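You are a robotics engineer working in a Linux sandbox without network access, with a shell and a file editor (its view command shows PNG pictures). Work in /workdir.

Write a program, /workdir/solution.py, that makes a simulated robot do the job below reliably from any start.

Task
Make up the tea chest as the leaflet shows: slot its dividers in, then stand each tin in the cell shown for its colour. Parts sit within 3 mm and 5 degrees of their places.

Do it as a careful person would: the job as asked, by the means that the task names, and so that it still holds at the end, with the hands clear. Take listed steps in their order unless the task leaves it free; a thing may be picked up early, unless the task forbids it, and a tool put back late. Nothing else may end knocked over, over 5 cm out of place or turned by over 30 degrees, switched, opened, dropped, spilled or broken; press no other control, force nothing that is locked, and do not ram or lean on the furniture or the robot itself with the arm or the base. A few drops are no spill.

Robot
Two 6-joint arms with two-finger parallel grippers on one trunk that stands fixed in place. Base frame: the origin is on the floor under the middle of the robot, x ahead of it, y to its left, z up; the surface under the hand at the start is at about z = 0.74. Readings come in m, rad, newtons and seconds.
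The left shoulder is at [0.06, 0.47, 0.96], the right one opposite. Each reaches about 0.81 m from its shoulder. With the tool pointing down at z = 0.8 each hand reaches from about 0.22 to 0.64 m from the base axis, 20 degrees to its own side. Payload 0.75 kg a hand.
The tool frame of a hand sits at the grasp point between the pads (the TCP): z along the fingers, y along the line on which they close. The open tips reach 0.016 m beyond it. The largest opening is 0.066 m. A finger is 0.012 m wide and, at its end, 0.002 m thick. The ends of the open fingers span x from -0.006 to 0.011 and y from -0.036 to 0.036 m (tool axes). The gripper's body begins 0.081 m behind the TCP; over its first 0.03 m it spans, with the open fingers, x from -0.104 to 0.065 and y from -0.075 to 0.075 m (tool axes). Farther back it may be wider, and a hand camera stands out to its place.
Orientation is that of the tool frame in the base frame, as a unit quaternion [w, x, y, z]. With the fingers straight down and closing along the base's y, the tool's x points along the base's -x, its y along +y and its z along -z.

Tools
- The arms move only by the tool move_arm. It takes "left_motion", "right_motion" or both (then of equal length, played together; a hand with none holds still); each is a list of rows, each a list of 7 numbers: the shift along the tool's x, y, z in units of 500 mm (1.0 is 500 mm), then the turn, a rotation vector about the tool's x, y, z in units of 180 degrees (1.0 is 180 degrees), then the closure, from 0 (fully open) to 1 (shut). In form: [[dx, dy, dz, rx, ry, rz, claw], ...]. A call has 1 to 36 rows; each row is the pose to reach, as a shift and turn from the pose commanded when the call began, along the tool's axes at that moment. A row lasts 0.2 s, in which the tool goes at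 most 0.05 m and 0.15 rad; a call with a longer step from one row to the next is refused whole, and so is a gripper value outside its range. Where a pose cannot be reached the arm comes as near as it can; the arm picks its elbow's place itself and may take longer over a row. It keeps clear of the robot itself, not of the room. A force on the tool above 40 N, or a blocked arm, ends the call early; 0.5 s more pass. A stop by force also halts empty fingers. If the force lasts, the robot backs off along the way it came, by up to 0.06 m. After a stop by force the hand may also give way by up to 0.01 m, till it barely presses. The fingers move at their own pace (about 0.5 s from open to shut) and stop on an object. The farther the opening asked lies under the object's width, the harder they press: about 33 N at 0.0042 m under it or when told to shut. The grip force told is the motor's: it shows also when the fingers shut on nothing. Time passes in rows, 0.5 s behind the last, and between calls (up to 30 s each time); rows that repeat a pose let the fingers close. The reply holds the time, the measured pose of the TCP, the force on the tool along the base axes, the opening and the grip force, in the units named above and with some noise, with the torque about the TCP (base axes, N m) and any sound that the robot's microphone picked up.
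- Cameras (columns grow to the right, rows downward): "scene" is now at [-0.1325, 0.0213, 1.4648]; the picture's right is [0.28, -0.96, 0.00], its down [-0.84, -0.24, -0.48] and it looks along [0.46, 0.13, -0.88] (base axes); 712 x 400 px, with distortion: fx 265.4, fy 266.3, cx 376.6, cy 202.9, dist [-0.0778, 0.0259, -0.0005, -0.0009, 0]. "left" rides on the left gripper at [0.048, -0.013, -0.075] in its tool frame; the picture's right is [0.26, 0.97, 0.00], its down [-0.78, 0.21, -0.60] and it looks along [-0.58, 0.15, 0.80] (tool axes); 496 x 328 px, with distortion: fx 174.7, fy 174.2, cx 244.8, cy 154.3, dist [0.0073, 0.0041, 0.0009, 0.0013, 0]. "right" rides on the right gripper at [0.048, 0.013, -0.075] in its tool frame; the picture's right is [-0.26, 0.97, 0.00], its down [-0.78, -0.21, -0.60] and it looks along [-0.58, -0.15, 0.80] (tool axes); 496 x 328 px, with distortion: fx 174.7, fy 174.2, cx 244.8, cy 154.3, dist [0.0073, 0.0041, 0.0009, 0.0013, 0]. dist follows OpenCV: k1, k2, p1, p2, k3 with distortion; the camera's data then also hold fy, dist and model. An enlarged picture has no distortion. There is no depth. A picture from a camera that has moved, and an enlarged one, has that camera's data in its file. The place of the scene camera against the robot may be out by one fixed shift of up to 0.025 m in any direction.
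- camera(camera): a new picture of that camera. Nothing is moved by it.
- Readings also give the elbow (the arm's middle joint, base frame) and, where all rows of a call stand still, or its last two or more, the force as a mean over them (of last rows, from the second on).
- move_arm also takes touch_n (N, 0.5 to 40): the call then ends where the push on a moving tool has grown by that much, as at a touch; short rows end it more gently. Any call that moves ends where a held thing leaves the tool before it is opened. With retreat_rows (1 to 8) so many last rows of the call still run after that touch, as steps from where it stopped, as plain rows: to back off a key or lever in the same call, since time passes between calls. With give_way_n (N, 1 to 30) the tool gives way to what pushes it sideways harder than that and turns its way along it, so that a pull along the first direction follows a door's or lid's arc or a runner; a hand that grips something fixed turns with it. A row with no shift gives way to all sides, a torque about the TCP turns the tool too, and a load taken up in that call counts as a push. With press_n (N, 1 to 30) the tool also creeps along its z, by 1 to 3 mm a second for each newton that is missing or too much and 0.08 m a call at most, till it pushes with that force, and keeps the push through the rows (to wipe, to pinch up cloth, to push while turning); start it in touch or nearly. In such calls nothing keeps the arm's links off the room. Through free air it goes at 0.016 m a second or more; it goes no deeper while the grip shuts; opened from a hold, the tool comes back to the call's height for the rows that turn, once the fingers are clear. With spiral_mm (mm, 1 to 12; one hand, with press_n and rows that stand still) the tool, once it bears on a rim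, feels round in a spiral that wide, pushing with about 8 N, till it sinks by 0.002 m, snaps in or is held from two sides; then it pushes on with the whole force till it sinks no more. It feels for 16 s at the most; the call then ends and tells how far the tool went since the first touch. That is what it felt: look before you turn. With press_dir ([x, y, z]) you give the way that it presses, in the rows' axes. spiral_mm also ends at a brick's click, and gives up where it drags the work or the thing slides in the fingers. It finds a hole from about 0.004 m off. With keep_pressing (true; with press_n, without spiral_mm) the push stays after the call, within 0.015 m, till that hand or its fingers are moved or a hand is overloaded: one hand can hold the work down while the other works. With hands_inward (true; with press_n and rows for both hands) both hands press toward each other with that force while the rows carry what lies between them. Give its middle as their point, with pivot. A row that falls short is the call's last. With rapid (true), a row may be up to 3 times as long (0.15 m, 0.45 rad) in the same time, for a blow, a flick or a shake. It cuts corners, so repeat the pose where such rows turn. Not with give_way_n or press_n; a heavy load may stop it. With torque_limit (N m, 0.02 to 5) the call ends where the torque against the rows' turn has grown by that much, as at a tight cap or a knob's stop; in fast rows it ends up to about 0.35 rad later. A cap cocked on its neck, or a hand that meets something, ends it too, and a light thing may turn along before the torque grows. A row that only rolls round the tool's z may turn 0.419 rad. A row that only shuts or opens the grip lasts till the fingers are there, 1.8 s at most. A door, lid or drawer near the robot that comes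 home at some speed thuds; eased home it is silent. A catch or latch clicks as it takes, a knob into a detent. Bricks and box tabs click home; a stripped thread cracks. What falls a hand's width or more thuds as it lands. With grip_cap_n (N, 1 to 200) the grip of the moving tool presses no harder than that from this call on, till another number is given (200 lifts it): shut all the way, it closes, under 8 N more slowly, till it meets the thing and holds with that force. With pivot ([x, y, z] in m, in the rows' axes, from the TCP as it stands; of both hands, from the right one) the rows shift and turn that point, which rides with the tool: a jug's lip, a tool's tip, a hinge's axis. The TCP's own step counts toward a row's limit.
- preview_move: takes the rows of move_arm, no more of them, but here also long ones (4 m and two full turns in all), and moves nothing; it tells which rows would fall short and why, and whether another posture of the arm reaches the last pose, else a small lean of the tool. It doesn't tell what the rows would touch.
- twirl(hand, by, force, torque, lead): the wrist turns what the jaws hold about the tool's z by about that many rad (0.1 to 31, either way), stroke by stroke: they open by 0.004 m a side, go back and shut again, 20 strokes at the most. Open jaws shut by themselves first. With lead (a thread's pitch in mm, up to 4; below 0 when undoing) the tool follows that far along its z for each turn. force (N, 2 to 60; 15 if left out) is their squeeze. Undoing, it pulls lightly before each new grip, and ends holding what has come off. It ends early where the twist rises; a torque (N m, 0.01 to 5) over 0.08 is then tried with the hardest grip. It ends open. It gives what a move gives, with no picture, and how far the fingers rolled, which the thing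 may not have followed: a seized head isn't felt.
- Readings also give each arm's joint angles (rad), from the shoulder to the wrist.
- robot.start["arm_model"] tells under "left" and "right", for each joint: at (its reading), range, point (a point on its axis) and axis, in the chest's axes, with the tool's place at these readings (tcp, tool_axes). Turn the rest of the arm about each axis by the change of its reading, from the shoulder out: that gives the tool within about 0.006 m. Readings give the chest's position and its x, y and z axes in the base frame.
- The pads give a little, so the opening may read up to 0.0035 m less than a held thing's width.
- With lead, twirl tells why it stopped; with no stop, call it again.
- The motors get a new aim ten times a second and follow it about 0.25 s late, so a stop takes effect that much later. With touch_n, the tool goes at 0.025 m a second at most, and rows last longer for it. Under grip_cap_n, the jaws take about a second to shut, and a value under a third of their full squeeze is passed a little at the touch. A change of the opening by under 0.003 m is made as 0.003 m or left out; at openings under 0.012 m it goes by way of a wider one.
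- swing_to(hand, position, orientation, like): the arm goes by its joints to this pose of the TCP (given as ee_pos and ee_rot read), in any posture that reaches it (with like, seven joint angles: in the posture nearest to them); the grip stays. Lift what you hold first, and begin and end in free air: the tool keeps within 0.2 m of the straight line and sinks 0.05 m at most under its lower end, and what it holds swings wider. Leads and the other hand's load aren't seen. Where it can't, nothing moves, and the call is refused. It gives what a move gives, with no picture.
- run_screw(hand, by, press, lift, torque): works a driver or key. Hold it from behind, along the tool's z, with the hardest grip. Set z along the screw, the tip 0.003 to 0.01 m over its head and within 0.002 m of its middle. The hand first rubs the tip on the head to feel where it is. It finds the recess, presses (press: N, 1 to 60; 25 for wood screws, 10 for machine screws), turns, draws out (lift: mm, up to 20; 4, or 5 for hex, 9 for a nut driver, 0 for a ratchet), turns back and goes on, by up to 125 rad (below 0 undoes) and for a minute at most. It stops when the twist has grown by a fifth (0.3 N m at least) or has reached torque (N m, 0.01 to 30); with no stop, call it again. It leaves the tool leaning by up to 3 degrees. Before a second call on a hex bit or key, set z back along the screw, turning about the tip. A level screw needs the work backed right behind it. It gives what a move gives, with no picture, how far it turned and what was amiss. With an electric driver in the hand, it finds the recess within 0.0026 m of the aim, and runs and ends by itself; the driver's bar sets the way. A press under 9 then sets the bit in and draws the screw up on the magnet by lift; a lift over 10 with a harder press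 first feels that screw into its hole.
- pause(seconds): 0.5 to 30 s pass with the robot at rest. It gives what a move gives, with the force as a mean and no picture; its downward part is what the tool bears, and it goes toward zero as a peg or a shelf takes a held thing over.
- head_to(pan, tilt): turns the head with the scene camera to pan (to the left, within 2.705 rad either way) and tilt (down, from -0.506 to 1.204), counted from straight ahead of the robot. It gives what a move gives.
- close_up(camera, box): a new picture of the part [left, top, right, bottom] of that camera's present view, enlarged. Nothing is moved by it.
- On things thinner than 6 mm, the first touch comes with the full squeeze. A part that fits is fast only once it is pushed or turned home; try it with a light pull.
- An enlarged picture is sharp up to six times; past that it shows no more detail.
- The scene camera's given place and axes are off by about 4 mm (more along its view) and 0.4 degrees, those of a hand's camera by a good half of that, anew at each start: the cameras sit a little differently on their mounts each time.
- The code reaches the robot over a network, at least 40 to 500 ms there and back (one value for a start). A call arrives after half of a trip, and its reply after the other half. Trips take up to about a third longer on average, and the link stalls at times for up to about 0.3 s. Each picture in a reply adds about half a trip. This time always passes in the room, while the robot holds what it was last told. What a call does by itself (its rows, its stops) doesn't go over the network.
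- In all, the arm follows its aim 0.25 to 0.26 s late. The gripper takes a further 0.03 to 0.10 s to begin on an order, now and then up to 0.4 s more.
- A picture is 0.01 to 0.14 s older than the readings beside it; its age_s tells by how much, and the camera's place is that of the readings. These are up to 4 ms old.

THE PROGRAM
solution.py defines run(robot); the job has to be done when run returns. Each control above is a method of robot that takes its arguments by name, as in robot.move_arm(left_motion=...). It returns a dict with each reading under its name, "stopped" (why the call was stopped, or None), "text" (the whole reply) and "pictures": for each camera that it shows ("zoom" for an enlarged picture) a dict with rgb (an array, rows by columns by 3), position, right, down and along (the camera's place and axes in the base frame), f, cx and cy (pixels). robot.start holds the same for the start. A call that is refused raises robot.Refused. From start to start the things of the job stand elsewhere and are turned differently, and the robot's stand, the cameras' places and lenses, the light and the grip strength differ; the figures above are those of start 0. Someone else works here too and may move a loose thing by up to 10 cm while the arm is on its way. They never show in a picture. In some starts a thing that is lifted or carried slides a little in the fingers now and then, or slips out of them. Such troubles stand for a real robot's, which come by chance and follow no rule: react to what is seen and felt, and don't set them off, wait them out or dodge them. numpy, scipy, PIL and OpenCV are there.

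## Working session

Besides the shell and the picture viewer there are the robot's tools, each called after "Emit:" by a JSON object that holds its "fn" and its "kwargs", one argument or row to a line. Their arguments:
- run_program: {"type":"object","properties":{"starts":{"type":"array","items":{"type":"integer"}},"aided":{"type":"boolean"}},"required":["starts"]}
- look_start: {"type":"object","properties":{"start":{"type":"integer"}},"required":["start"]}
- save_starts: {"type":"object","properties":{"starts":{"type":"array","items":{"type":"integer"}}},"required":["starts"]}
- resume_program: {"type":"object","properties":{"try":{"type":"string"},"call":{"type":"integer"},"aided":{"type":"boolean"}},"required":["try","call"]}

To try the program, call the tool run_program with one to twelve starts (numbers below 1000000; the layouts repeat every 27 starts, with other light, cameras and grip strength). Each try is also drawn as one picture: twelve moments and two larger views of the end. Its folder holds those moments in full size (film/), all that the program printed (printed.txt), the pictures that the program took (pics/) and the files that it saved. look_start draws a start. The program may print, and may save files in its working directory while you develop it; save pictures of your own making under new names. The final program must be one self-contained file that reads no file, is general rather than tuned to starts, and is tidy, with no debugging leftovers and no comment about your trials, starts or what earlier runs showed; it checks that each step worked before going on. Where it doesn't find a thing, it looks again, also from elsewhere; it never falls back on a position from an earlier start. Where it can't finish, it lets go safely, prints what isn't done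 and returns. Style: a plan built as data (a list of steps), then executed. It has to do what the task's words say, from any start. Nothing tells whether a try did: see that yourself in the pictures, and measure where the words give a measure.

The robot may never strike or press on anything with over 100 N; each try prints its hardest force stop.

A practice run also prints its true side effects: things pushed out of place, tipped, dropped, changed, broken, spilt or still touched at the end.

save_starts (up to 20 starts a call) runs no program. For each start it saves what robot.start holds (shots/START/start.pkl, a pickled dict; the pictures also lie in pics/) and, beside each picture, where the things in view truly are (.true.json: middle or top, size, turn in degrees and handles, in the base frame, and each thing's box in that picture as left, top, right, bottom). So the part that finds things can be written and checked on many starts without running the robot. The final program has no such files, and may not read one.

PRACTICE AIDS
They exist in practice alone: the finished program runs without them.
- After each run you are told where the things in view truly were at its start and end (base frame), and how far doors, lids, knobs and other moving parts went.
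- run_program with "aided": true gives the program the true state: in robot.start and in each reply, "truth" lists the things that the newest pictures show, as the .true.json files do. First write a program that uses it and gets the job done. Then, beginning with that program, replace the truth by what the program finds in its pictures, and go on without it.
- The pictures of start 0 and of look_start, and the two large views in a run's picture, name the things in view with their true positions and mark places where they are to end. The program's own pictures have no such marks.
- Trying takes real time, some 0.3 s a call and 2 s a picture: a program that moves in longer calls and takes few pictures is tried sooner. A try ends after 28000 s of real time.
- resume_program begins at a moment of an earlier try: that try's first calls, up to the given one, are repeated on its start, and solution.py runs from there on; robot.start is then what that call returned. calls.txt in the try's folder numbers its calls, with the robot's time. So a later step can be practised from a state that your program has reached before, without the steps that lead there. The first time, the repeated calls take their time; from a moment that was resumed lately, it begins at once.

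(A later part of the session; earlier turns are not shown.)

```bash
cd /workdir; cat src/h_job.py
```

```text
# ---------------------------------------------------------------- the work of the hands

class Job(Lookout):
    """The things that can be done on the table."""

    # ------------------------------------------------------------ taking and carrying

    def go(self, arm, goal):
        """Brings one arm to a pose over the table, the other one being out of the way."""
        self.partner(arm).park()
        arm.bias = None
        points, leaflet = hand_points(WIDEST), self.loose["leaflet"]
        if any(clearance(pose(points), [leaflet]) < 0.004 for pose in arm.route(goal)[:-1]):
            for end in (arm.tool, goal):
                arm.travel(arm.within_reach(end.shifted(leaflet.pose.R[:, 1] * -0.07)))
        arm.travel(goal)

    def bring(self, arm, pose):
        """Carries the held part to above a pose."""
        self.go(arm, arm.within_reach(carried(SHAPES[arm.held], pose) @ arm.hold.inv()))

    def hover(self, leg):
        """Brings the open hand to above where it is to grip; gives the doubt about its pose."""
        arm, goal = leg.arm, leg.source @ leg.hold.inv()
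        arm.claw = 0.0
        self.go(arm, arm.within_reach(goal.shifted(Z * max(0.055, TABLE + 0.095 - goal(hand_points(WIDEST))[:, 2].min()))))
        return anywhere(arm.tool.p, 1.2 * MM, 0.3 * DEG)

    def close_on(self, arm, name, part, hold):
        """Brings the fingers down round a part and shuts them."""
        goal = part @ hold.inv()
        arm.follow(goal.shifted(Z * 0.02), goal.shifted(Z * 0.006), pace=0.005)
        arm.follow(goal, pace=0.003)
        miss = arm.tool.p - goal.p
        if miss[2] > 0.006 or np.hypot(*miss[:2]) > 0.006:
            raise Trouble(f"the fingers did not get round the {name}")
        arm.grip(0.0)
        arm.held, arm.hold = name, squared(arm.tool.inv() @ part) if name != "chest" else hold
        arm.check_grip()

    def take(self, name, leg):
        """Grips a part, looking at it twice on the way down, and lifts it unless it only has to be set right."""
        arm, shape = leg.arm, SHAPES[name]
        self.loose[name] = Body(shape, leg.source)
        blur = self.hover(leg)
        view = arm.look()
        if name in self.racked():
            self.sight_stand(view, blur)
        goal = self.sight_loose(view, name, blur, 0.33) @ leg.hold.inv()
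        top = leg.source(shape.hull)[:, 2].max()
        arm.grip(pick_opening(shape, leg.source))
        arm.follow(goal.shifted(Z * 0.04), goal.shifted(Z * (top + 0.012 - goal(PAD)[2])), pace=0.008)
        part = self.sight_loose(arm.look(), name, blur / 2, 0.33)
        self.close_on(arm, name, part, leg.hold)
        del self.loose[name]
        if not self.under_way(arm):
            self.lift(arm, part)

    def under_way(self, arm):
        return begun(SHAPES[arm.held], (self.chest @ self.places[arm.held]).inv() @ arm.tool @ arm.hold)

    def lift(self, arm, source):
        """Lifts the part a little to try the hold, and then to where it passes over everything."""
        name, taken = arm.held, arm.hold
        arm.rise(0.02, pace=0.004, free=False)
        self.check_hold(arm)
        part, slid = arm.tool @ arm.hold, np.linalg.norm(arm.hold.inv()(PAD) - taken.inv()(PAD))
        if slid > 0.006 or taken.gap(arm.hold)[1] > 7 * DEG and source.tilt < 3 * DEG:
            self.release_at(arm, part.shifted(Z * (source.p - part.p)))
            raise Trouble(f"the {name} slid in the fingers")
        arm.rise(carried(SHAPES[name], part).p[2] - part.p[2])

    def let_go(self, arm):
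        arm.grip(HANDLING[SHAPES[arm.held]].release_opening)
        arm.held = None
        arm.rise(0.025, pace=0.005, free=False)
        arm.rise(0.03)

    def release_at(self, arm, pose):
        """Lowers the held part till it stands at a pose, and leaves it there."""
        arm.follow(pose.shifted(-Z * MM) @ arm.hold.inv(), pace=0.002, free=False)
        self.loose[arm.held] = Body(SHAPES[arm.held], pose)
        self.let_go(arm)

    def set_down(self, arm, spot):
        self.bring(arm, spot)
        self.check_hold(arm)
        arm.follow(spot.shifted(Z * 0.014) @ arm.hold.inv())
        self.release_at(arm, spot)

    def put_aside(self, arm):
        """Stands the held part on a clear spot of the table."""
        shape, obstacles = SHAPES[arm.held], self.everything()
        waist = np.linspace(-X, X, 12) * shape.hull[:, 0].max() + Z * 0.025
        for spot in free_spots([arm], arm.tool.p, obstacles, count=12):
            spins = [spin for spin in ALL_ROUND if clearance(spun(spot, spin)(waist), obstacles) > 0.012]
            pose = stance(arm, shape, spot, arm.hold, spins, HANDLING[shape].release_opening, obstacles, 0.5)[1]
            if pose:
                return self.set_down(arm, pose)
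        raise Trouble(f"there is no room to put the {arm.held} down")

    def shift_chest(self):
        """Draws the chest along the table to where the places still empty can be reached; tells whether it did."""
        tasks = []
        for name in self.missing():
            hands = [arm for arm in self.arms if name not in DIVIDERS or
                     hardship([arm], SHAPES[name], Pose(), [self.loose[name].pose])[0] < 4]
            tasks.append((hands or self.arms, SHAPES[name], self.places[name]))
        if all(hardship(*task, [self.chest])[0] < (7 if isinstance(task[1], Tin) else 4) for task in tasks):
            return False
        leg = chest_shift(self.arms, self.chest, tasks, self.inside(self.chest), self.others())
        if leg:
            arm, blur = leg.arm, self.hover(leg)
            chest = self.sight_chest(arm.look(), self.chest, np.vstack([blur, along_table(self.chest.p, MM, 0.3 * DEG)]))
            arm.grip(HANDLING[CHEST].pick_opening)
            try:
                self.close_on(arm, "chest", chest.pose, leg.hold)
                arm.follow(leg.target @ self.chest.inv() @ arm.tool, pace=0.004, free=False)
                self.chest = leg.target
            finally:
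                arm.held = "chest"
                self.let_go(arm)
            self.survey()
        return bool(leg)

    def fetch(self, name):
        """Picks a part up, by way of a stop on the table where no arm reaches both it and its place."""
        for attempt in range(4):
            self.survey()
            self.locate(name)
            if name in self.fitted:
                return None
            shape, source = self.loose[name]
            free = [arm for arm in self.arms if not arm.held]
            leg = first_leg(free, shape, source, self.chest @ self.places[name], self.everything(name))
            if attempt == 0 and leg.cost > 14 and self.shift_chest():
                continue
            if not leg.arm:
                break
            self.take(name, leg)
            if leg.target.p[2] > TABLE + FLOOR / 2:
                return leg.arm
            self.set_down(leg.arm, leg.target)
        raise Trouble(f"no arm has a clear way to bring the {name} to its place")

    # ------------------------------------------------------------ putting in

    def post_watcher(self, arm, place):
        """Brings the free hand to where its camera sees the side of the part that is to go in there."""
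        watcher, point = self.partner(arm), place.p + Z * 0.04
        busy = cKDTree(np.vstack([(pose @ arm.hold.inv())(hand_points(WIDEST)) for pose in (place, carried(SHAPES[arm.held], place))]))
        toward, options = np.sign(point[1] - watcher.chain.shoulder[1]), []
        for heading, slant, distance in product(np.arange(30, 151, 15) * DEG, (62 * DEG, 52 * DEG), (0.28, 0.34, 0.42)):
            pose = watcher.facing(point, toward * heading, slant, distance)
            cost, points = watcher.strain(pose), pose(hand_points(WIDEST))
            if np.isfinite(cost) and clearance(points, self.everything(), 0.03) > 0.025 and busy.query(points)[0].min() > 0.06:
                edge_on = abs(hand_axes(toward * heading)[:, 0] @ place.R[:, 0])
                options.append((cost + 5 * edge_on ** 2 + 10 * distance - 3 * slant, pose))
        if options:
            watcher.claw = 0.0
            watcher.travel(min(options, key=lambda option: option[0])[1])

    def press_home(self, arm, home):
        """Pushes the part straight down from where it is; tells whether it got to its seat."""
        for share in (0.3, 0.4, 0.6, 1.0):
            goal = Pose(arm.tool.p + Z * share * (home.p[2] - MM - arm.tool.p[2]), home.R)
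            arm.follow(goal, pace=0.003, free=False)
            if arm.tool.p[2] - goal.p[2] > 0.0045:
                return False
        return True

    def slot(self, arm, place):
        """Lowers one end of the divider into its groove, then the other, and pushes it home."""
        length, end = SHAPES[arm.held].length, np.sign(arm.hold.inv()(PAD)[0])
        corner, rise = X * end * length / 2, np.sqrt(length * 0.6 * MM)
        aside, askew, push, swept, stuck = np.zeros(3), 0.0, 2.3 * MM, False, 0

        def tool(depth, gap, tilt=rise / length):
            """The near corner that deep in its groove, that far from the groove's back, the far one raised."""
            shift = X * end * (0.5 * MM - gap - max(depth, 0) * tilt) + Z * (BOARD_H - depth)
            return seat @ Pose().turned(Y * end * tilt + Z * askew, corner).shifted(shift) @ arm.hold.inv()

        self.post_watcher(arm, self.chest @ place)
        for number in range(18):
            seat = self.observe(arm, place, loose=number == 0)
            near, far = (seat.inv() @ arm.tool @ arm.hold)([corner, -corner])
            near_depth, far_depth = BOARD_H - near[2], BOARD_H - far[2]
            if min(near_depth, far_depth) > BOARD_H - 2 * MM:
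                return
            if stuck > 3:
                break
            if near_depth < -0.025:
                arm.follow(tool(-0.015, 1.5 * MM))
            elif stuck % 2 and min(near_depth, far_depth) < 0.016:
                arm.rise(max(near_depth, far_depth) + 0.014, pace=0.003, free=False)
                aside, askew, push, swept, stuck = np.zeros(3), 0.0, 2.3 * MM, False, stuck + 1
            elif near_depth < 1.8 * MM or abs(near[1]) > 1.3 * MM and near_depth < 0.008:
                if near_depth > -0.003:
                    aside[:2] -= 0.6 * (near - corner + X * end * MM)[:2]
                    arm.follow(tool(-0.012, 1.5 * MM), pace=0.004, free=False)
                for depth, free in ((-0.003, True), (0.004, False)):
                    arm.follow(tool(depth, 1.5 * MM).shifted(seat.R @ aside), pace=0.002, free=free)
            elif far_depth < 1.8 * MM:
                on_rim, steep = far_depth > -MM, near_depth - far_depth > 1.6 * rise
                if on_rim and abs(far[0]) < length / 2 + 0.8 * MM and not swept and not steep:
                    for share in (0.7, 1.6):
                        askew = share * end * np.copysign(max(abs(far[1]), MM), far[1]) / length
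                        arm.follow(tool(rise + 0.0045, -push), pace=0.001, free=False)
                    askew, swept = askew / 4, True
                    continue
                if on_rim:
                    push, swept = min(push + 0.7 * MM, 4.5 * MM), False
                    arm.follow(tool(0.0055, 0), pace=0.003, free=False)
                arm.follow(tool(0.005, -push), tool(rise + 0.0045, -push), pace=0.001, free=False)
            else:
                askew = 0.0
                arm.follow(tool(0.7 * max(near_depth, far_depth) + 0.3 * min(near_depth, far_depth), 0.5 * MM, 0),
                           pace=0.002, free=False)
                stuck += not self.press_home(arm, tool(BOARD_H, 0.5 * MM, 0))
        raise Trouble(f"the {arm.held} does not go in")

    def lower(self, arm, place):
        """Lowers the tin into its cell; where it meets an edge, lifts it, looks and tries a little aside."""
        def tool(height):
            return seat.shifted(Z * height + aside) @ arm.hold.inv()

        for aside in np.array([(0, 0, 0), (0, 0, 0), (1, 1, 0), (-1, -1, 0), (1, -1, 0), (-1, 1, 0), (0, 0, 0)]) * MM:
            seat = self.observe(arm, place, loose=True)
            height = (seat.inv() @ arm.tool @ arm.hold).p[2]
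            if height < 0.008:
                return self.centre(arm, seat)
            arm.follow(tool(np.clip(height, BOARD_H + 0.011, BOARD_H + 0.03)), tool(BOARD_H + 0.011), pace=0.007)
            arm.follow(tool(BOARD_H + 0.004), pace=0.003)
            arm.follow(tool(BOARD_H - 0.007), pace=0.002, free=False)
            if arm.tool.p[2] - tool(BOARD_H - 0.007).p[2] > 0.0035 or not self.press_home(arm, tool(0.005)):
                arm.rise(tool(BOARD_H + 0.015).p[2] - arm.tool.p[2], pace=0.005, free=False)
                if self.partner(arm).resting:
                    self.post_watcher(arm, seat)
        raise Trouble(f"the {arm.held} does not go in")

    def centre(self, arm, seat):
        """Stands the tin on the floor of its cell, again and again till it is in the middle."""
        aside = np.zeros(3)
        for near_enough in np.linspace(0.7, 1.4, 8) * MM:
            for height in (0.005, -0.5 * MM):
                arm.follow(seat.shifted(aside + Z * height) @ arm.hold.inv(), pace=0.002, free=False)
            miss = ((arm.tool @ arm.hold)(Tin.centre) - seat(Tin.centre)) * [1, 1, 0]
            if np.linalg.norm(miss) < near_enough:
                return
            aside = 0.8 * aside - 0.5 * miss

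    def confirm(self, arm, name):
        """Checks with the hand's camera that the part sits in its place."""
        arm.grip(WIDEST)
        view, part = arm.look(), Body(SHAPES[name], self.chest @ self.places[name])
        chest = self.sight_chest(view, self.chest, anywhere(arm.tool.p, 1.5 * MM, 0.3 * DEG), [part]).pose
        if not seated(part.shape, self.sight_placed(view, name, chest), slack=MM):
            raise Trouble(f"the {name} is not seated")
        self.fitted[name] = Body(part.shape, self.places[name])

    def put_in(self, name):
        shape, handling = SHAPES[name], HANDLING[SHAPES[name]]
        arm = next((arm for arm in self.arms if arm.held == name), None) or self.fetch(name)
        if name in self.fitted:
            return
        place = self.chest @ self.places[name]
        if self.under_way(arm):
            target = spun(place, (place.inv() @ arm.tool @ arm.hold).yaw)
            if name in DIVIDERS:
                target = min((place, spun(place, np.pi)), key=lambda pose: pose.gap(target)[1])
        else:
            target = stance(arm, shape, place, arm.hold, handling.spins, handling.release_opening,
                            self.everything(), margin=0.2)[1]
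            if target is None:
                self.put_aside(arm)
                raise Trouble(f"the {name} cannot go in as it was held")
            self.bring(arm, target)
        (self.slot if name in DIVIDERS else self.lower)(arm, self.chest.inv() @ target)
        self.let_go(arm)
        self.confirm(arm, name)

    # ------------------------------------------------------------ when something has gone wrong

    def lift_hands(self):
        for arm in self.arms:
            if not arm.resting:
                with suppress(Trouble):
                    arm.check_grip()
                if arm.held and self.under_way(arm) and (arm.tool @ arm.hold).p[2] < TABLE + FLOOR + 0.006:
                    self.let_go(arm)
                if not arm.held and arm.claw > 1 - 0.012 / WIDEST:
                    arm.grip(min(arm.opening + 0.012, WIDEST))
                arm.rise(max(0.002, TABLE + CARRY + TIN_H - arm.tool.p[2]), pace=0.006, free=False)

    def recover(self):
        """Gets the hands clear and, if one still holds a part, looks at the table afresh."""
        self.lift_hands()
        if any(arm.held for arm in self.arms):
            self.survey()

    def stand_down(self):
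        """Leaves both hands empty and out of the way."""
        self.recover()
        for arm in self.arms:
            if arm.held:
                self.put_aside(arm)
            arm.park()
```

Emit:
{"fn": "run_program", "kwargs": {
  "starts": [6,13,14,15],
  "aided": true
}}

```text
start 6: the program ran to its end; ended at 2536 s after 1156 calls; force stops 0; side effects: none; picture: runs/027_start6/film.png
truly, at the start (base frame, m): bamboo tea chest middle [0.484, 0.04, 0.763], turned 69.0 degrees; long divider middle [0.384, 0.304, 0.766], turned -67.0 degrees; short divider middle [0.284, 0.262, 0.766], turned -67.0 degrees; short divider middle [0.317, 0.276, 0.766], turned -67.0 degrees; short divider middle [0.35, 0.29, 0.766], turned -67.0 degrees; green tea tin middle [0.316, 0.105, 0.773], turned -107.0 degrees; yellow tea tin middle [0.344, -0.147, 0.773], turned -171.0 degrees; red tea tin middle [0.426, -0.219, 0.773], turned 174.0 degrees; cream tea tin middle [0.434, -0.298, 0.773], turned -157.0 degrees; blue tea tin middle [0.574, -0.214, 0.773], turned -101.0 degrees; black tea tin middle [0.329, -0.04, 0.773], turned -154.0 degrees; orange tea tin middle [0.46, -0.472, 0.773], turned 72.0 degrees; purple tea tin middle [0.54, -0.3, 0.773], turned -163.0 degrees; divider stand middle [0.334, 0.283, 0.749], turned -67.0 degrees
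truly, at the end (base frame, m): bamboo tea chest middle [0.483, 0.042, 0.763], turned 69.0 degrees; long divider middle [0.483, 0.042, 0.767], turned -111.0 degrees; short divider middle [0.502, 0.092, 0.767], turned -21.0 degrees; short divider middle [0.483, 0.043, 0.767], turned -21.0 degrees; short divider middle [0.464, -0.007, 0.767], turned -21.0 degrees; green tea tin middle [0.429, -0.022, 0.78], turned -114.0 degrees; yellow tea tin middle [0.448, 0.027, 0.78], turned -147.0 degrees; red tea tin middle [0.47, 0.075, 0.78], turned -132.0 degrees; cream tea tin middle [0.488, 0.126, 0.78], turned -89.0 degrees; blue tea tin middle [0.479, -0.042, 0.78], turned -90.0 degrees; black tea tin middle [0.401, -0.087, 0.763], turned -122.0 degrees; orange tea tin middle [0.517, 0.058, 0.78], turned -159.0 degrees; purple tea tin middle [0.536, 0.109, 0.78], turned -123.0 degrees; divider stand middle [0.334, 0.284, 0.749], turned -67.0 degrees
  return _methods._mean(a, axis=axis, dtype=dtype,
  ret = um.true_divide(
Could not stand the black tin in its cell: no arm has a clear way to bring the black tin to its place.
Could not stand the black tin in its cell: no arm has a clear way to bring the black tin to its place.
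Could not stand the black tin in its cell: no arm has a clear way to bring the black tin to its place.
Not done: stand the black tin in its cell.

start 13: the program ran to its end; ended at 1108 s after 662 calls; force stops 0; side effects: none; picture: runs/027_start13/film.png
truly, at the start (base frame, m): bamboo tea chest middle [0.462, 0.01, 0.763], turned 10.0 degrees; long divider middle [0.41, 0.205, 0.766], turned -127.0 degrees; short divider middle [0.323, 0.27, 0.766], turned -127.0 degrees; short divider middle [0.352, 0.248, 0.766], turned -127.0 degrees; short divider middle [0.381, 0.227, 0.766], turned -127.0 degrees; green tea tin middle [0.318, -0.267, 0.773], turned -160.0 degrees; yellow tea tin middle [0.428, -0.163, 0.773], turned -139.0 degrees; red tea tin middle [0.524, -0.142, 0.773], turned 98.0 degrees; cream tea tin middle [0.51, -0.417, 0.773], turned -20.0 degrees; blue tea tin middle [0.259, 0.011, 0.773], turned 7.0 degrees; black tea tin middle [0.334, -0.185, 0.773], turned 16.0 degrees; orange tea tin middle [0.532, -0.302, 0.773], turned -122.0 degrees; purple tea tin middle [0.382, -0.414, 0.773], turned -82.0 degrees; divider stand middle [0.366, 0.238, 0.749], turned -127.0 degrees; leaflet middle [0.721, -0.066, 0.873], turned -85.0 degrees
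truly, at the end (base frame, m): bamboo tea chest middle [0.462, 0.013, 0.763], turned 7.0 degrees; long divider middle [0.462, 0.013, 0.767], turned -173.0 degrees; short divider middle [0.515, 0.02, 0.767], turned 97.0 degrees; short divider middle [0.462, 0.014, 0.767], turned 96.0 degrees; short divider middle [0.41, 0.007, 0.767], turned 97.0 degrees; green tea tin middle [0.38, 0.03, 0.78], turned -168.0 degrees; yellow tea tin middle [0.431, 0.038, 0.78], turned -134.0 degrees; red tea tin middle [0.485, 0.044, 0.78], turned 164.0 degrees; cream tea tin middle [0.538, 0.05, 0.78], turned 90.0 degrees; blue tea tin middle [0.387, -0.023, 0.78], turned -31.0 degrees; black tea tin middle [0.438, -0.016, 0.78], turned 22.0 degrees; orange tea tin middle [0.491, -0.01, 0.78], turned -87.0 degrees; purple tea tin middle [0.543, -0.004, 0.78], turned -16.0 degrees

start 14: the program ran to its end; ended at 931 s after 591 calls; force stops 0; side effects: none; picture: runs/027_start14/film.png
truly, at the start (base frame, m): bamboo tea chest middle [0.319, -0.071, 0.763], turned -89.0 degrees; long divider middle [0.36, 0.17, 0.766], turned -80.0 degrees; short divider middle [0.253, 0.151, 0.766], turned -80.0 degrees; short divider middle [0.289, 0.157, 0.766], turned -80.0 degrees; short divider middle [0.324, 0.163, 0.766], turned -80.0 degrees; green tea tin middle [0.533, 0.109, 0.773], turned 41.0 degrees; yellow tea tin middle [0.444, -0.472, 0.773], turned 172.0 degrees; red tea tin middle [0.454, 0.005, 0.773], turned 60.0 degrees; cream tea tin middle [0.296, -0.242, 0.773], turned -117.0 degrees; blue tea tin middle [0.59, -0.291, 0.773], turned 13.0 degrees; black tea tin middle [0.448, -0.078, 0.773], turned -150.0 degrees; orange tea tin middle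 [0.346, -0.324, 0.773], turned -177.0 degrees; purple tea tin middle [0.278, -0.456, 0.773], turned -113.0 degrees; divider stand middle [0.306, 0.16, 0.749], turned -80.0 degrees; leaflet middle [0.705, 0.137, 0.873], turned -96.0 degrees
truly, at the end (base frame, m): bamboo tea chest middle [0.323, -0.072, 0.763], turned -89.0 degrees; long divider middle [0.324, -0.072, 0.767], turned -89.0 degrees; short divider middle [0.325, -0.126, 0.767], turned -179.0 degrees; short divider middle [0.323, -0.073, 0.767], turned 1.0 degrees; short divider middle [0.322, -0.02, 0.767], turned 1.0 degrees; green tea tin middle [0.347, 0.008, 0.78], turned 27.0 degrees; yellow tea tin middle [0.351, -0.045, 0.78], turned -142.0 degrees; red tea tin middle [0.352, -0.099, 0.78], turned 60.0 degrees; cream tea tin middle [0.353, -0.152, 0.78], turned -100.0 degrees; blue tea tin middle [0.296, 0.006, 0.78], turned 44.0 degrees; black tea tin middle [0.297, -0.048, 0.78], turned -148.0 degrees; orange tea tin middle [0.299, -0.101, 0.78], turned -161.0 degrees; purple tea tin middle [0.3, -0.153, 0.78], turned -67.0 degrees; black roller middle [0.26, -0.86, 0.752], turned -90.0 degrees

start 15: the program ran to its end; ended at 6376 s after 2618 calls; force stops 0; side effects: none; picture: runs/027_start15/film.png
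truly, at the start (base frame, m): bamboo tea chest middle [0.401, 0.143, 0.763], turned -101.0 degrees; long divider middle [0.552, 0.352, 0.766], turned -81.0 degrees; short divider middle [0.445, 0.335, 0.766], turned -81.0 degrees; short divider middle [0.48, 0.341, 0.766], turned -81.0 degrees; short divider middle [0.516, 0.346, 0.766], turned -81.0 degrees; green tea tin middle [0.468, -0.281, 0.773], turned 122.0 degrees; yellow tea tin middle [0.367, -0.157, 0.773], turned 103.0 degrees; red tea tin middle [0.601, 0.039, 0.773], turned 179.0 degrees; cream tea tin middle [0.302, -0.058, 0.773], turned -83.0 degrees; blue tea tin middle [0.469, -0.15, 0.773], turned -36.0 degrees; black tea tin middle [0.635, -0.221, 0.773], turned 150.0 degrees; orange tea tin middle [0.49, -0.062, 0.773], turned 10.0 degrees; purple tea tin middle [0.383, -0.271, 0.773], turned 16.0 degrees; divider stand middle [0.498, 0.344, 0.749], turned -81.0 degrees
truly, at the end (base frame, m): bamboo tea chest middle [0.399, 0.145, 0.763], turned -101.0 degrees; long divider middle [0.401, 0.145, 0.767], turned -101.0 degrees; short divider middle [0.39, 0.093, 0.767], turned -11.0 degrees; short divider middle [0.4, 0.145, 0.767], turned -11.0 degrees; short divider middle [0.41, 0.197, 0.767], turned -11.0 degrees; green tea tin middle [0.44, 0.218, 0.78], turned 123.0 degrees; yellow tea tin middle [0.431, 0.167, 0.78], turned 90.0 degrees; red tea tin middle [0.421, 0.116, 0.78], turned 108.0 degrees; cream tea tin middle [0.411, 0.063, 0.78], turned -80.0 degrees; blue tea tin middle [0.389, 0.229, 0.78], turned -3.0 degrees; black tea tin middle [0.255, 0.061, 0.773], turned -165.0 degrees; orange tea tin middle [0.369, 0.124, 0.78], turned 43.0 degrees; purple tea tin middle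 [0.36, 0.072, 0.78], turned 20.0 degrees; black roller middle [0.31, -0.76, 0.752], turned -90.0 degrees; rusty roller middle [0.41, -0.77, 0.752], turned -90.0 degrees; bronze collar middle [0.32, -0.85, 0.756], turned -90.0 degrees
  return _methods._mean(a, axis=axis, dtype=dtype,
  ret = um.true_divide(
Could not stand the black tin in its cell: no arm has a clear way to bring the black tin to its place.
Could not stand the black tin in its cell: no arm has a clear way to bring the black tin to its place.
Could not stand the black tin in its cell: the black tin is nowhere in view.
Not done: stand the black tin in its cell.
```

```bash
cd /workdir; cat dev/trace.py; cat dev/sum.sh; dev/sum.sh 027 | cut -c1-220 | head -80
```

```text
import pickle as _pk, traceback as _tb, os as _os, time as _time
np.set_printoptions(precision=2, suppress=True, linewidth=200)
_LOG = []; _F = None; _N = [0]; _T = [0, 0]; _MOVES = []; _TR = [[]]
def _say(*a):
    print(f'[{_N[0]} {_T[0]:.0f}s]', *a, file=_F, flush=True)
class _Proxy:
    def __init__(s, r): s.r = r; s.start = r.start; s.Refused = r.Refused
    def __getattr__(s, n):
        def f(**k):
            _N[0] += 1
            r = getattr(s.r, n)(**k); _T[0] = r.get('time_s', _T[0])
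            _LOG.append((n, k, {a: b for a, b in r.items() if a != 'pictures'}))
            if r.get('truth'): _TR[0] = r['truth']
            if r.get('stopped'): _say('STOPPED', n, r['stopped'])
            if 'sound' in r.get('text', '').lower() or 'heard' in r.get('text', '').lower(): _say('SOUND', [l for l in r['text'].split('\n') if 'sound' in l.lower() or 'heard' in l.lower()])
            return r
        return f
def _overlay(v, movers, others):
    sc = 2
    im = (255 * (cv2.resize(v.rgb, None, fx=sc, fy=sc, interpolation=cv2.INTER_CUBIC) / 255) ** .8).astype(np.uint8)
    cs, _ = cv2.findContours(cv2.resize(v.clear, None, fx=sc, fy=sc, interpolation=cv2.INTER_NEAREST), cv2.RETR_LIST, cv2.CHAIN_APPROX_NONE)
    cv2.drawContours(im, cs, -1, (255, 0, 255), 1)
    for u in visible_edges(v, movers, others, 3.0)[1]:
        cv2.circle(im, (int(((u[0] + .5) * sc - .5) * 8), int(((u[1] + .5) * sc - .5) * 8)), 6, (0, 255, 0), -1, cv2.LINE_AA, 3)
    return im
_NAMES = {id(v): k for k, v in dict(TINS, chest=CHEST, stand=STAND, long=LONG, short=SHORT, plate=PLATE.shape, leaflet=LEAFLET).items()}
_run0 = Fitter.run
def _frun(s, *a, **k):
    f = _run0(s, *a, **k); p = s.movers[0].pose; sh = s.movers[0].shape
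    nm = _NAMES[id(sh)]
    _T[1] += 1
    for i, (v, fr) in enumerate(s.views):
        m = s.move(f.amounts @ fr); cv2.imwrite(f'fit_{_T[1]:03d}_{i}.jpg', _overlay(v, moved(s.movers, m), s.others + moved(s.riders, m))[..., ::-1], [1, 85])
    _nm = lambda bs: [(_NAMES[id(b.shape)], b.pose.p, b.pose.R) for b in bs]
    _pk.dump(dict(views=[dict(png=cv2.imencode('.png', v.rgb)[1], clear=cv2.imencode('.png', v.clear)[1], p=v.pose.p, R=v.pose.R, f=v.f, c=v.c, dist=v.dist, fr=fr) for v, fr in s.views],
                  movers=_nm(s.movers), others=_nm(s.others), riders=_nm(s.riders), freedoms=s.freedoms, k=k), open(f'fit_{_T[1]:03d}.pkl', 'wb'))
    _say(f'  fit{_T[1]} {nm} v{len(s.views)} sc {f.score:.2f} n {f.count} d', (f.move(p.p) - p.p) @ p.R * 1e3, turn_vector(f.move.R) @ p.R / DEG)
    return f
Fitter.run = _frun
_play0 = Arm.play
def _play(s, path, free=True):
    q0, l0 = s.q.copy(), (s.sag.copy(), s.friction.copy())
    _play0(s, path, free)
    _MOVES.append((s.side, q0, np.array(path), s.aim.copy(), s.q.copy(), free, s.held, l0))
    g = s.chain.forward(path[-1] + s.offsets)[0]; t = s.tool
    _say(f'    {s.side[0]} n{len(path)} {"free" if free else "cont"} err', (t.p - g.p) * 1e3, turn_vector(t.R @ g.R.T) / DEG, 'dq', np.round((s.q - path[-1]) * 1e3, 1), 'z %.1f op %.1f' % ((t.p[2] - TABLE) * 1e3, s.opening * 1e3))
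Arm.play = _play
def _wrap(cls, n):
    f0 = getattr(cls, n)
    def f(s, *a, **k):
        _say(n.upper(), *[x if isinstance(x, str) else getattr(x, 'side', '') if not isinstance(x, Leg) else f'{x.arm.side} cost {x.cost:.1f} lean {np.degrees(np.arccos(min(1,-x.hold.R[2,2]))):.0f} grip {x.hold.inv()(PAD)*1e3}' for x in a])
        try: r = f0(s, *a, **k)
        except Trouble as e:
            if not hasattr(e, 'said'): _say('TROUBLE', e); e.said = 1
            raise
        if n == 'take_bearings': _say('offsets', [a.offsets * 1e3 for a in s.arms], 'mounts', [(a.mount.p - MOUNTS[a.side].p) * 1e3 for a in s.arms], 'chest', s.chest.p * 1e3, s.chest.yaw / DEG, 'mend', (s.mend(s.chest.p) - s.chest.p) * 1e3, turn_vector(s.mend.R) / DEG)
        if n in ('observe', 'check_hold'):
            h = a[0].hold; _say('hold: pad in part', h.inv()(PAD) * 1e3, 'lat', round(h(h.inv()(PAD) * [1, 0, 1])[1] * 1e3, 2), 'roll,yaw', h.R[[2, 0], 1] / DEG, 'lean', round(np.arctan2(h.R[0, 2], -h.R[2, 2]) / DEG, 2))
            for t in _TR[0]:
                me = (a[0].tool @ h)(SHAPES[a[0].held].centre)
                if a[0].held.split()[-2] in t['name'] and np.linalg.norm(me - t['centre']) < .025:
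                    c = [u for u in _TR[0] if 'chest' in u['name']]
                    rel = ((r @ a[1].inv()).inv()(me) - on_table(*c[0]['centre'][:2], c[0]['yaw'] * DEG).inv()(t['centre'])) * 1e3 if c and n == 'observe' else None
                    _say('   TRUE', t['centre'], t['yaw'], t['tilt'], 'mine', me * 1e3, 'rel', rel)
        if n == 'survey':
            tr = {t['name'].replace(' tea', ''): t for t in _TR[0]}; tr.update({w: t for t in _TR[0] for w in ('stand', 'chest', 'leaflet') if w in t['name']})
            _say('   errs', {k.split()[0]: (int(round(1e3 * np.hypot(*(p.p[:2] - tr[k]['centre'][:2])))), *([int(tr[k]['tilt'])] if tr[k]['tilt'] > 4 and k != 'leaflet' else [])) for k, p in [('chest', s.chest)] + [(k, b.pose) for k, b in s.loose.items()] if k in tr})
            _say('   mine chest', s.chest.p * 1e3, round(s.chest.yaw / DEG, 1), {k: (b.pose.p * 1e3).round().astype(int).tolist() for k, b in s.loose.items()})
        if n == 'centre': _say('centred', (a[1].inv()((a[0].tool @ a[0].hold)(Tin.centre)) - Tin.centre) * 1e3)
        if n == 'examine':
            b = s.loose[a[0]]; _say('found', b.pose(b.shape.centre) * 1e3, 'tilt', round(b.pose.tilt / DEG), 'axis', b.pose.R[:, 2], [(t['centre'], t['tilt']) for t in _TR[0] if a[0].split()[-2] in t['name']])
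        if n == 'inspect': _say('fitted', len(s.fitted))
        if n == 'observe' and a[0].held in DIVIDERS:
            pl = r; P = a[0].tool @ a[0].hold
            if P.R[:, 0] @ pl.R[:, 0] < 0: pl = spun(pl, np.pi)
            c = X * np.sign(a[0].hold.inv()(PAD)[0]) * SHAPES[a[0].held].length / 2; e = (pl.inv() @ P)([c, -c])
            f = lambda v: 'gap %.1f lat %.1f depth %.1f' % ((abs(c[0]) + .0005 - abs(v[0])) * 1e3, v[1] * 1e3, (BOARD_H - v[2]) * 1e3)
            _say('ENDS near', f(e[0]), '| far', f(e[1]))
        if n == 'reconcile': _say('miss', round(r, 2))
        return r
    setattr(cls, n, f)
for _n in 'take_bearings read_leaflet reconcile survey locate search examine review centre lift take close_on check_hold observe press_home slot lower set_down put_aside release_at confirm let_go recover shift_chest put_in inspect stand_down post_watcher'.split():
    if hasattr(Job, _n): _wrap(Job, _n)
_re = lambda st: st._replace(action=getattr(Job, st.action.__name__))
PREPARATION = [_re(st) for st in PREPARATION]; STAGES = [(a, _re(b)) for a, b in STAGES]; STAND_DOWN = _re(STAND_DOWN)
_scan0 = Survey.scan
def _scan(s, name, *a, **k):
    f = _scan0(s, name, *a, **k); _say('    scan', name, round(float(f.score), 2), (f.pose.p[:2] * 1e3).round(), round(f.pose.yaw / DEG)); return f
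Survey.scan = _scan
_real_run = run
def run(robot):
    global _F
    _F = open('trace.txt', 'w'); t0 = _time.time()
    try: _real_run(_Proxy(robot))
    except Exception:
        _say(_tb.format_exc()); print(_tb.format_exc()[-300:])
    finally:
        _say('END real', round(_time.time() - t0)); _pk.dump((_LOG, _MOVES), open('log2.pkl', 'wb'))
#!/bin/sh
# dev/sum.sh RUNPREFIX : troubles of each try
for d in /workdir/runs/$1*; do echo "== $(basename $d) $(tail -1 $d/trace.txt)"; grep -E "TROUBLE|STOPPED|SOUND|Error|REFUSED" $d/trace.txt | cut -c1-170; done
== 027_start13 [662 1106s] END real 892
== 027_start14 [591 929s] END real 736
[27 70s] TROUBLE the hands' cameras do not agree on where the chest is
== 027_start15 [2618 6375s] END real 4558
[579 914s] TROUBLE the black tin is not in its cell
[586 927s] TROUBLE the black tin is not there
[593 948s] TROUBLE the black tin is not there
[600 967s] TROUBLE the black tin is not there
[610 994s] TROUBLE the black tin is not there
[617 1012s] TROUBLE the black tin is not there
[624 1032s] TROUBLE the black tin is not there
[633 1051s] TROUBLE the black tin is not there
[640 1070s] TROUBLE the black tin is not there
[647 1090s] TROUBLE the black tin is not there
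[658 1123s] TROUBLE the black tin is not there
[665 1147s] TROUBLE the black tin is not there
[672 1166s] TROUBLE the black tin is not there
[681 1186s] TROUBLE the black tin is not there
[689 1209s] TROUBLE the black tin is not there
[696 1228s] TROUBLE the black tin is not there
[703 1244s] TROUBLE the black tin is not there
[708 1262s] TROUBLE the black tin is not there
[715 1284s] TROUBLE the black tin is not there
[715 1284s] TROUBLE the black tin is nowhere in view
[721 1293s] TROUBLE the black tin is not in its cell
[728 1306s] TROUBLE the black tin is not there
[735 1329s] TROUBLE the black tin is not there
[742 1348s] TROUBLE the black tin is not there
[752 1376s] TROUBLE the black tin is not there
[759 1396s] TROUBLE the black tin is not there
[766 1416s] TROUBLE the black tin is not there
[775 1436s] TROUBLE the black tin is not there
[782 1455s] TROUBLE the black tin is not there
[789 1474s] TROUBLE the black tin is not there
[800 1509s] TROUBLE the black tin is not there
[807 1534s] TROUBLE the black tin is not there
[814 1553s] TROUBLE the black tin is not there
[823 1574s] TROUBLE the black tin is not there
[831 1597s] TROUBLE the black tin is not there
[839 1619s] TROUBLE the black tin is not there
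[846 1635s] TROUBLE the black tin is not there
[853 1657s] TROUBLE the black tin is not there
[858 1673s] TROUBLE the black tin is not there
[858 1673s] TROUBLE the black tin is nowhere in view
[864 1685s] TROUBLE the black tin is not in its cell
[871 1698s] TROUBLE the black tin is not there
[878 1715s] TROUBLE the black tin is not there
[885 1737s] TROUBLE the black tin is not there
[895 1765s] TROUBLE the black tin is not there
[902 1785s] TROUBLE the black tin is not there
[909 1805s] TROUBLE the black tin is not there
[918 1825s] TROUBLE the black tin is not there
[925 1845s] TROUBLE the black tin is not there
[932 1865s] TROUBLE the black tin is not there
[943 1899s] TROUBLE the black tin is not there
[950 1924s] TROUBLE the black tin is not there
[957 1942s] TROUBLE the black tin is not there
[966 1964s] TROUBLE the black tin is not there
[974 1986s] TROUBLE the black tin is not there
[982 2009s] TROUBLE the black tin is not there
[989 2024s] TROUBLE the black tin is not there
[994 2042s] TROUBLE the black tin is not there
[1001 2065s] TROUBLE the black tin is not there
[1001 2065s] TROUBLE the black tin is nowhere in view
[1007 2074s] TROUBLE the black tin is not in its cell
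[1014 2088s] TROUBLE the black tin is not there
[1021 2105s] TROUBLE the black tin is not there
[1028 2127s] TROUBLE the black tin is not there
[1038 2154s] TROUBLE the black tin is not there
[1045 2173s] TROUBLE the black tin is not there
[1052 2193s] TROUBLE the black tin is not there
[1061 2213s] TROUBLE the black tin is not there
[1068 2232s] TROUBLE the black tin is not there
[1075 2251s] TROUBLE the black tin is not there
[1086 2285s] TROUBLE the black tin is not there
[1093 2309s] TROUBLE the black tin is not there
[1100 2328s] TROUBLE the black tin is not there
[1109 2348s] TROUBLE the black tin is not there
[1117 2371s] TROUBLE the black tin is not there
[1124 2390s] TROUBLE the black tin is not there
```

View /workdir/runs/027_start6/film.png

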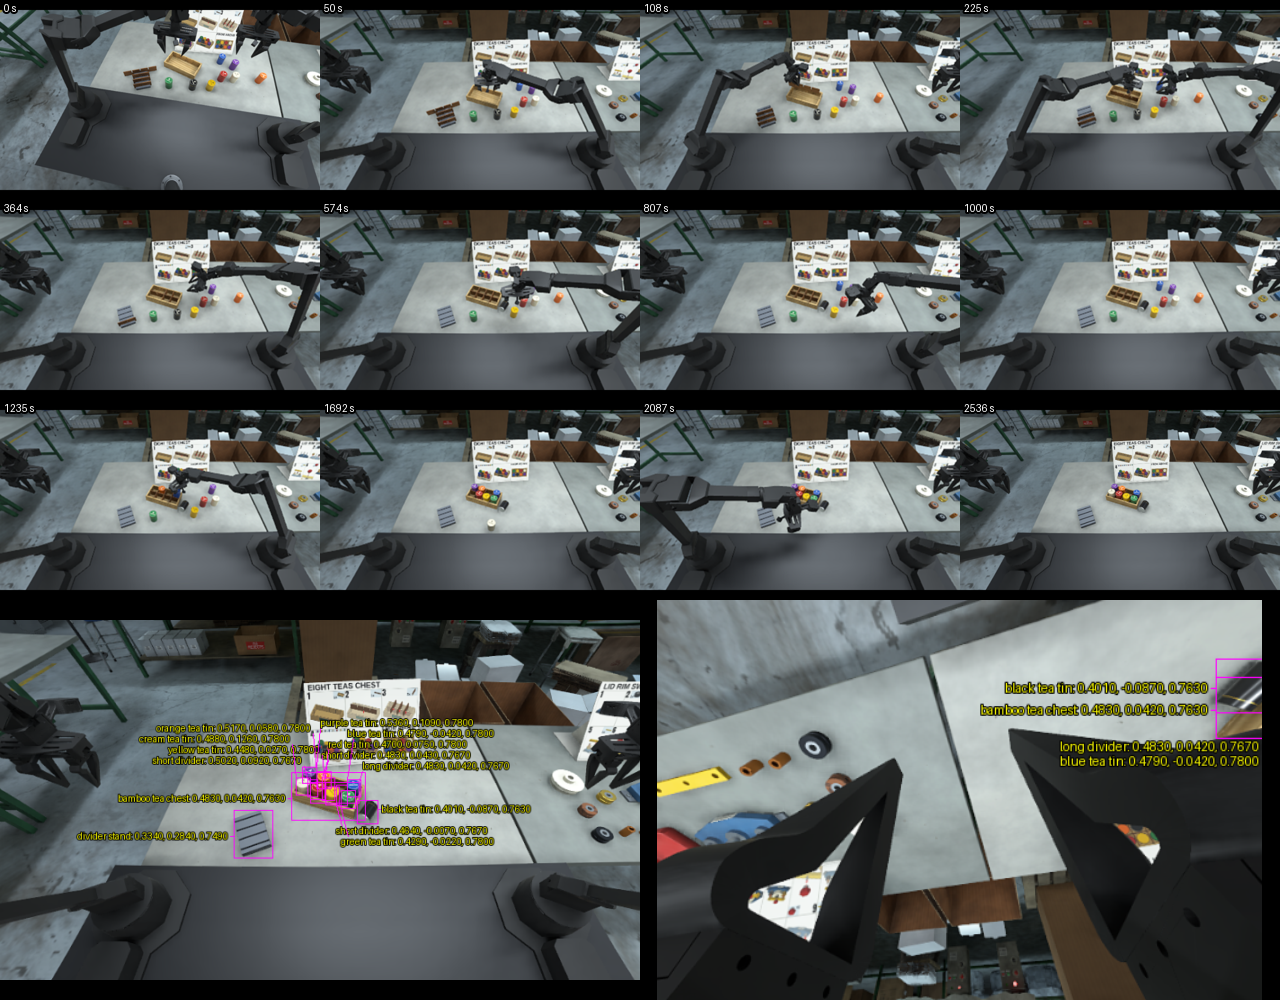

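```bash
cd /workdir; grep -nE "TROUBLE|STOPPED|SOUND|Error|REFUSED" runs/027_start6/trace.txt | cut -c1-170 | head -30; cat dev/ctx.sh
```

```text
527:[259 494s] STOPPED move_arm stopped in row 8 (left hand): the held thing left the tool; the commanded pose is now the measured one
528:[259 494s] TROUBLE the left arm was stopped: stopped in row 8 (left hand): the held thing left the tool; the commanded pose is now the measured one
552:[267 504s] TROUBLE the black tin is not in its cell
565:[274 522s] TROUBLE no arm has a clear way to bring the black tin to its place
589:[280 532s] TROUBLE the black tin is not in its cell
602:[287 550s] TROUBLE no arm has a clear way to bring the black tin to its place
626:[293 562s] TROUBLE the black tin is not in its cell
637:[300 580s] TROUBLE the black tin is not there
650:[310 611s] TROUBLE the black tin is not there
661:[317 634s] TROUBLE the black tin is not there
672:[324 656s] TROUBLE the black tin is not there
684:[333 679s] TROUBLE the black tin is not there
695:[340 702s] TROUBLE the black tin is not there
706:[347 725s] TROUBLE the black tin is not there
718:[356 755s] TROUBLE the black tin is not there
730:[364 777s] TROUBLE the black tin is not there
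743:[374 807s] TROUBLE the black tin is not there
754:[381 830s] TROUBLE the black tin is not there
765:[389 852s] TROUBLE the black tin is not there
775:[396 869s] TROUBLE the black tin is not there
785:[401 888s] TROUBLE the black tin is not there
798:[408 912s] TROUBLE no arm has a clear way to bring the black tin to its place
822:[414 922s] TROUBLE the black tin is not in its cell
833:[421 939s] TROUBLE the black tin is not there
846:[431 970s] TROUBLE the black tin is not there
857:[438 992s] TROUBLE the black tin is not there
868:[445 1012s] TROUBLE the black tin is not there
880:[454 1036s] TROUBLE the black tin is not there
891:[461 1057s] TROUBLE the black tin is not there
904:[468 1079s] TROUBLE no arm has a clear way to bring the black tin to its place
#!/bin/sh
# ctx.sh RUN PATTERN BEFORE AFTER [k-th match]
f=/workdir/runs/$1/trace.txt; n=$(grep -n -E "$2" $f | sed -n "${5:-1}p" | cut -d: -f1); s=$((n-$3)); [ $s -lt 1 ] && s=1
sed -n "$s,$((n+$4))p" $f | grep -v "   truth [a-z]" | sed 's/ sd \[.*//; s/  */ /g' | cut -c1-${W:-170}
```

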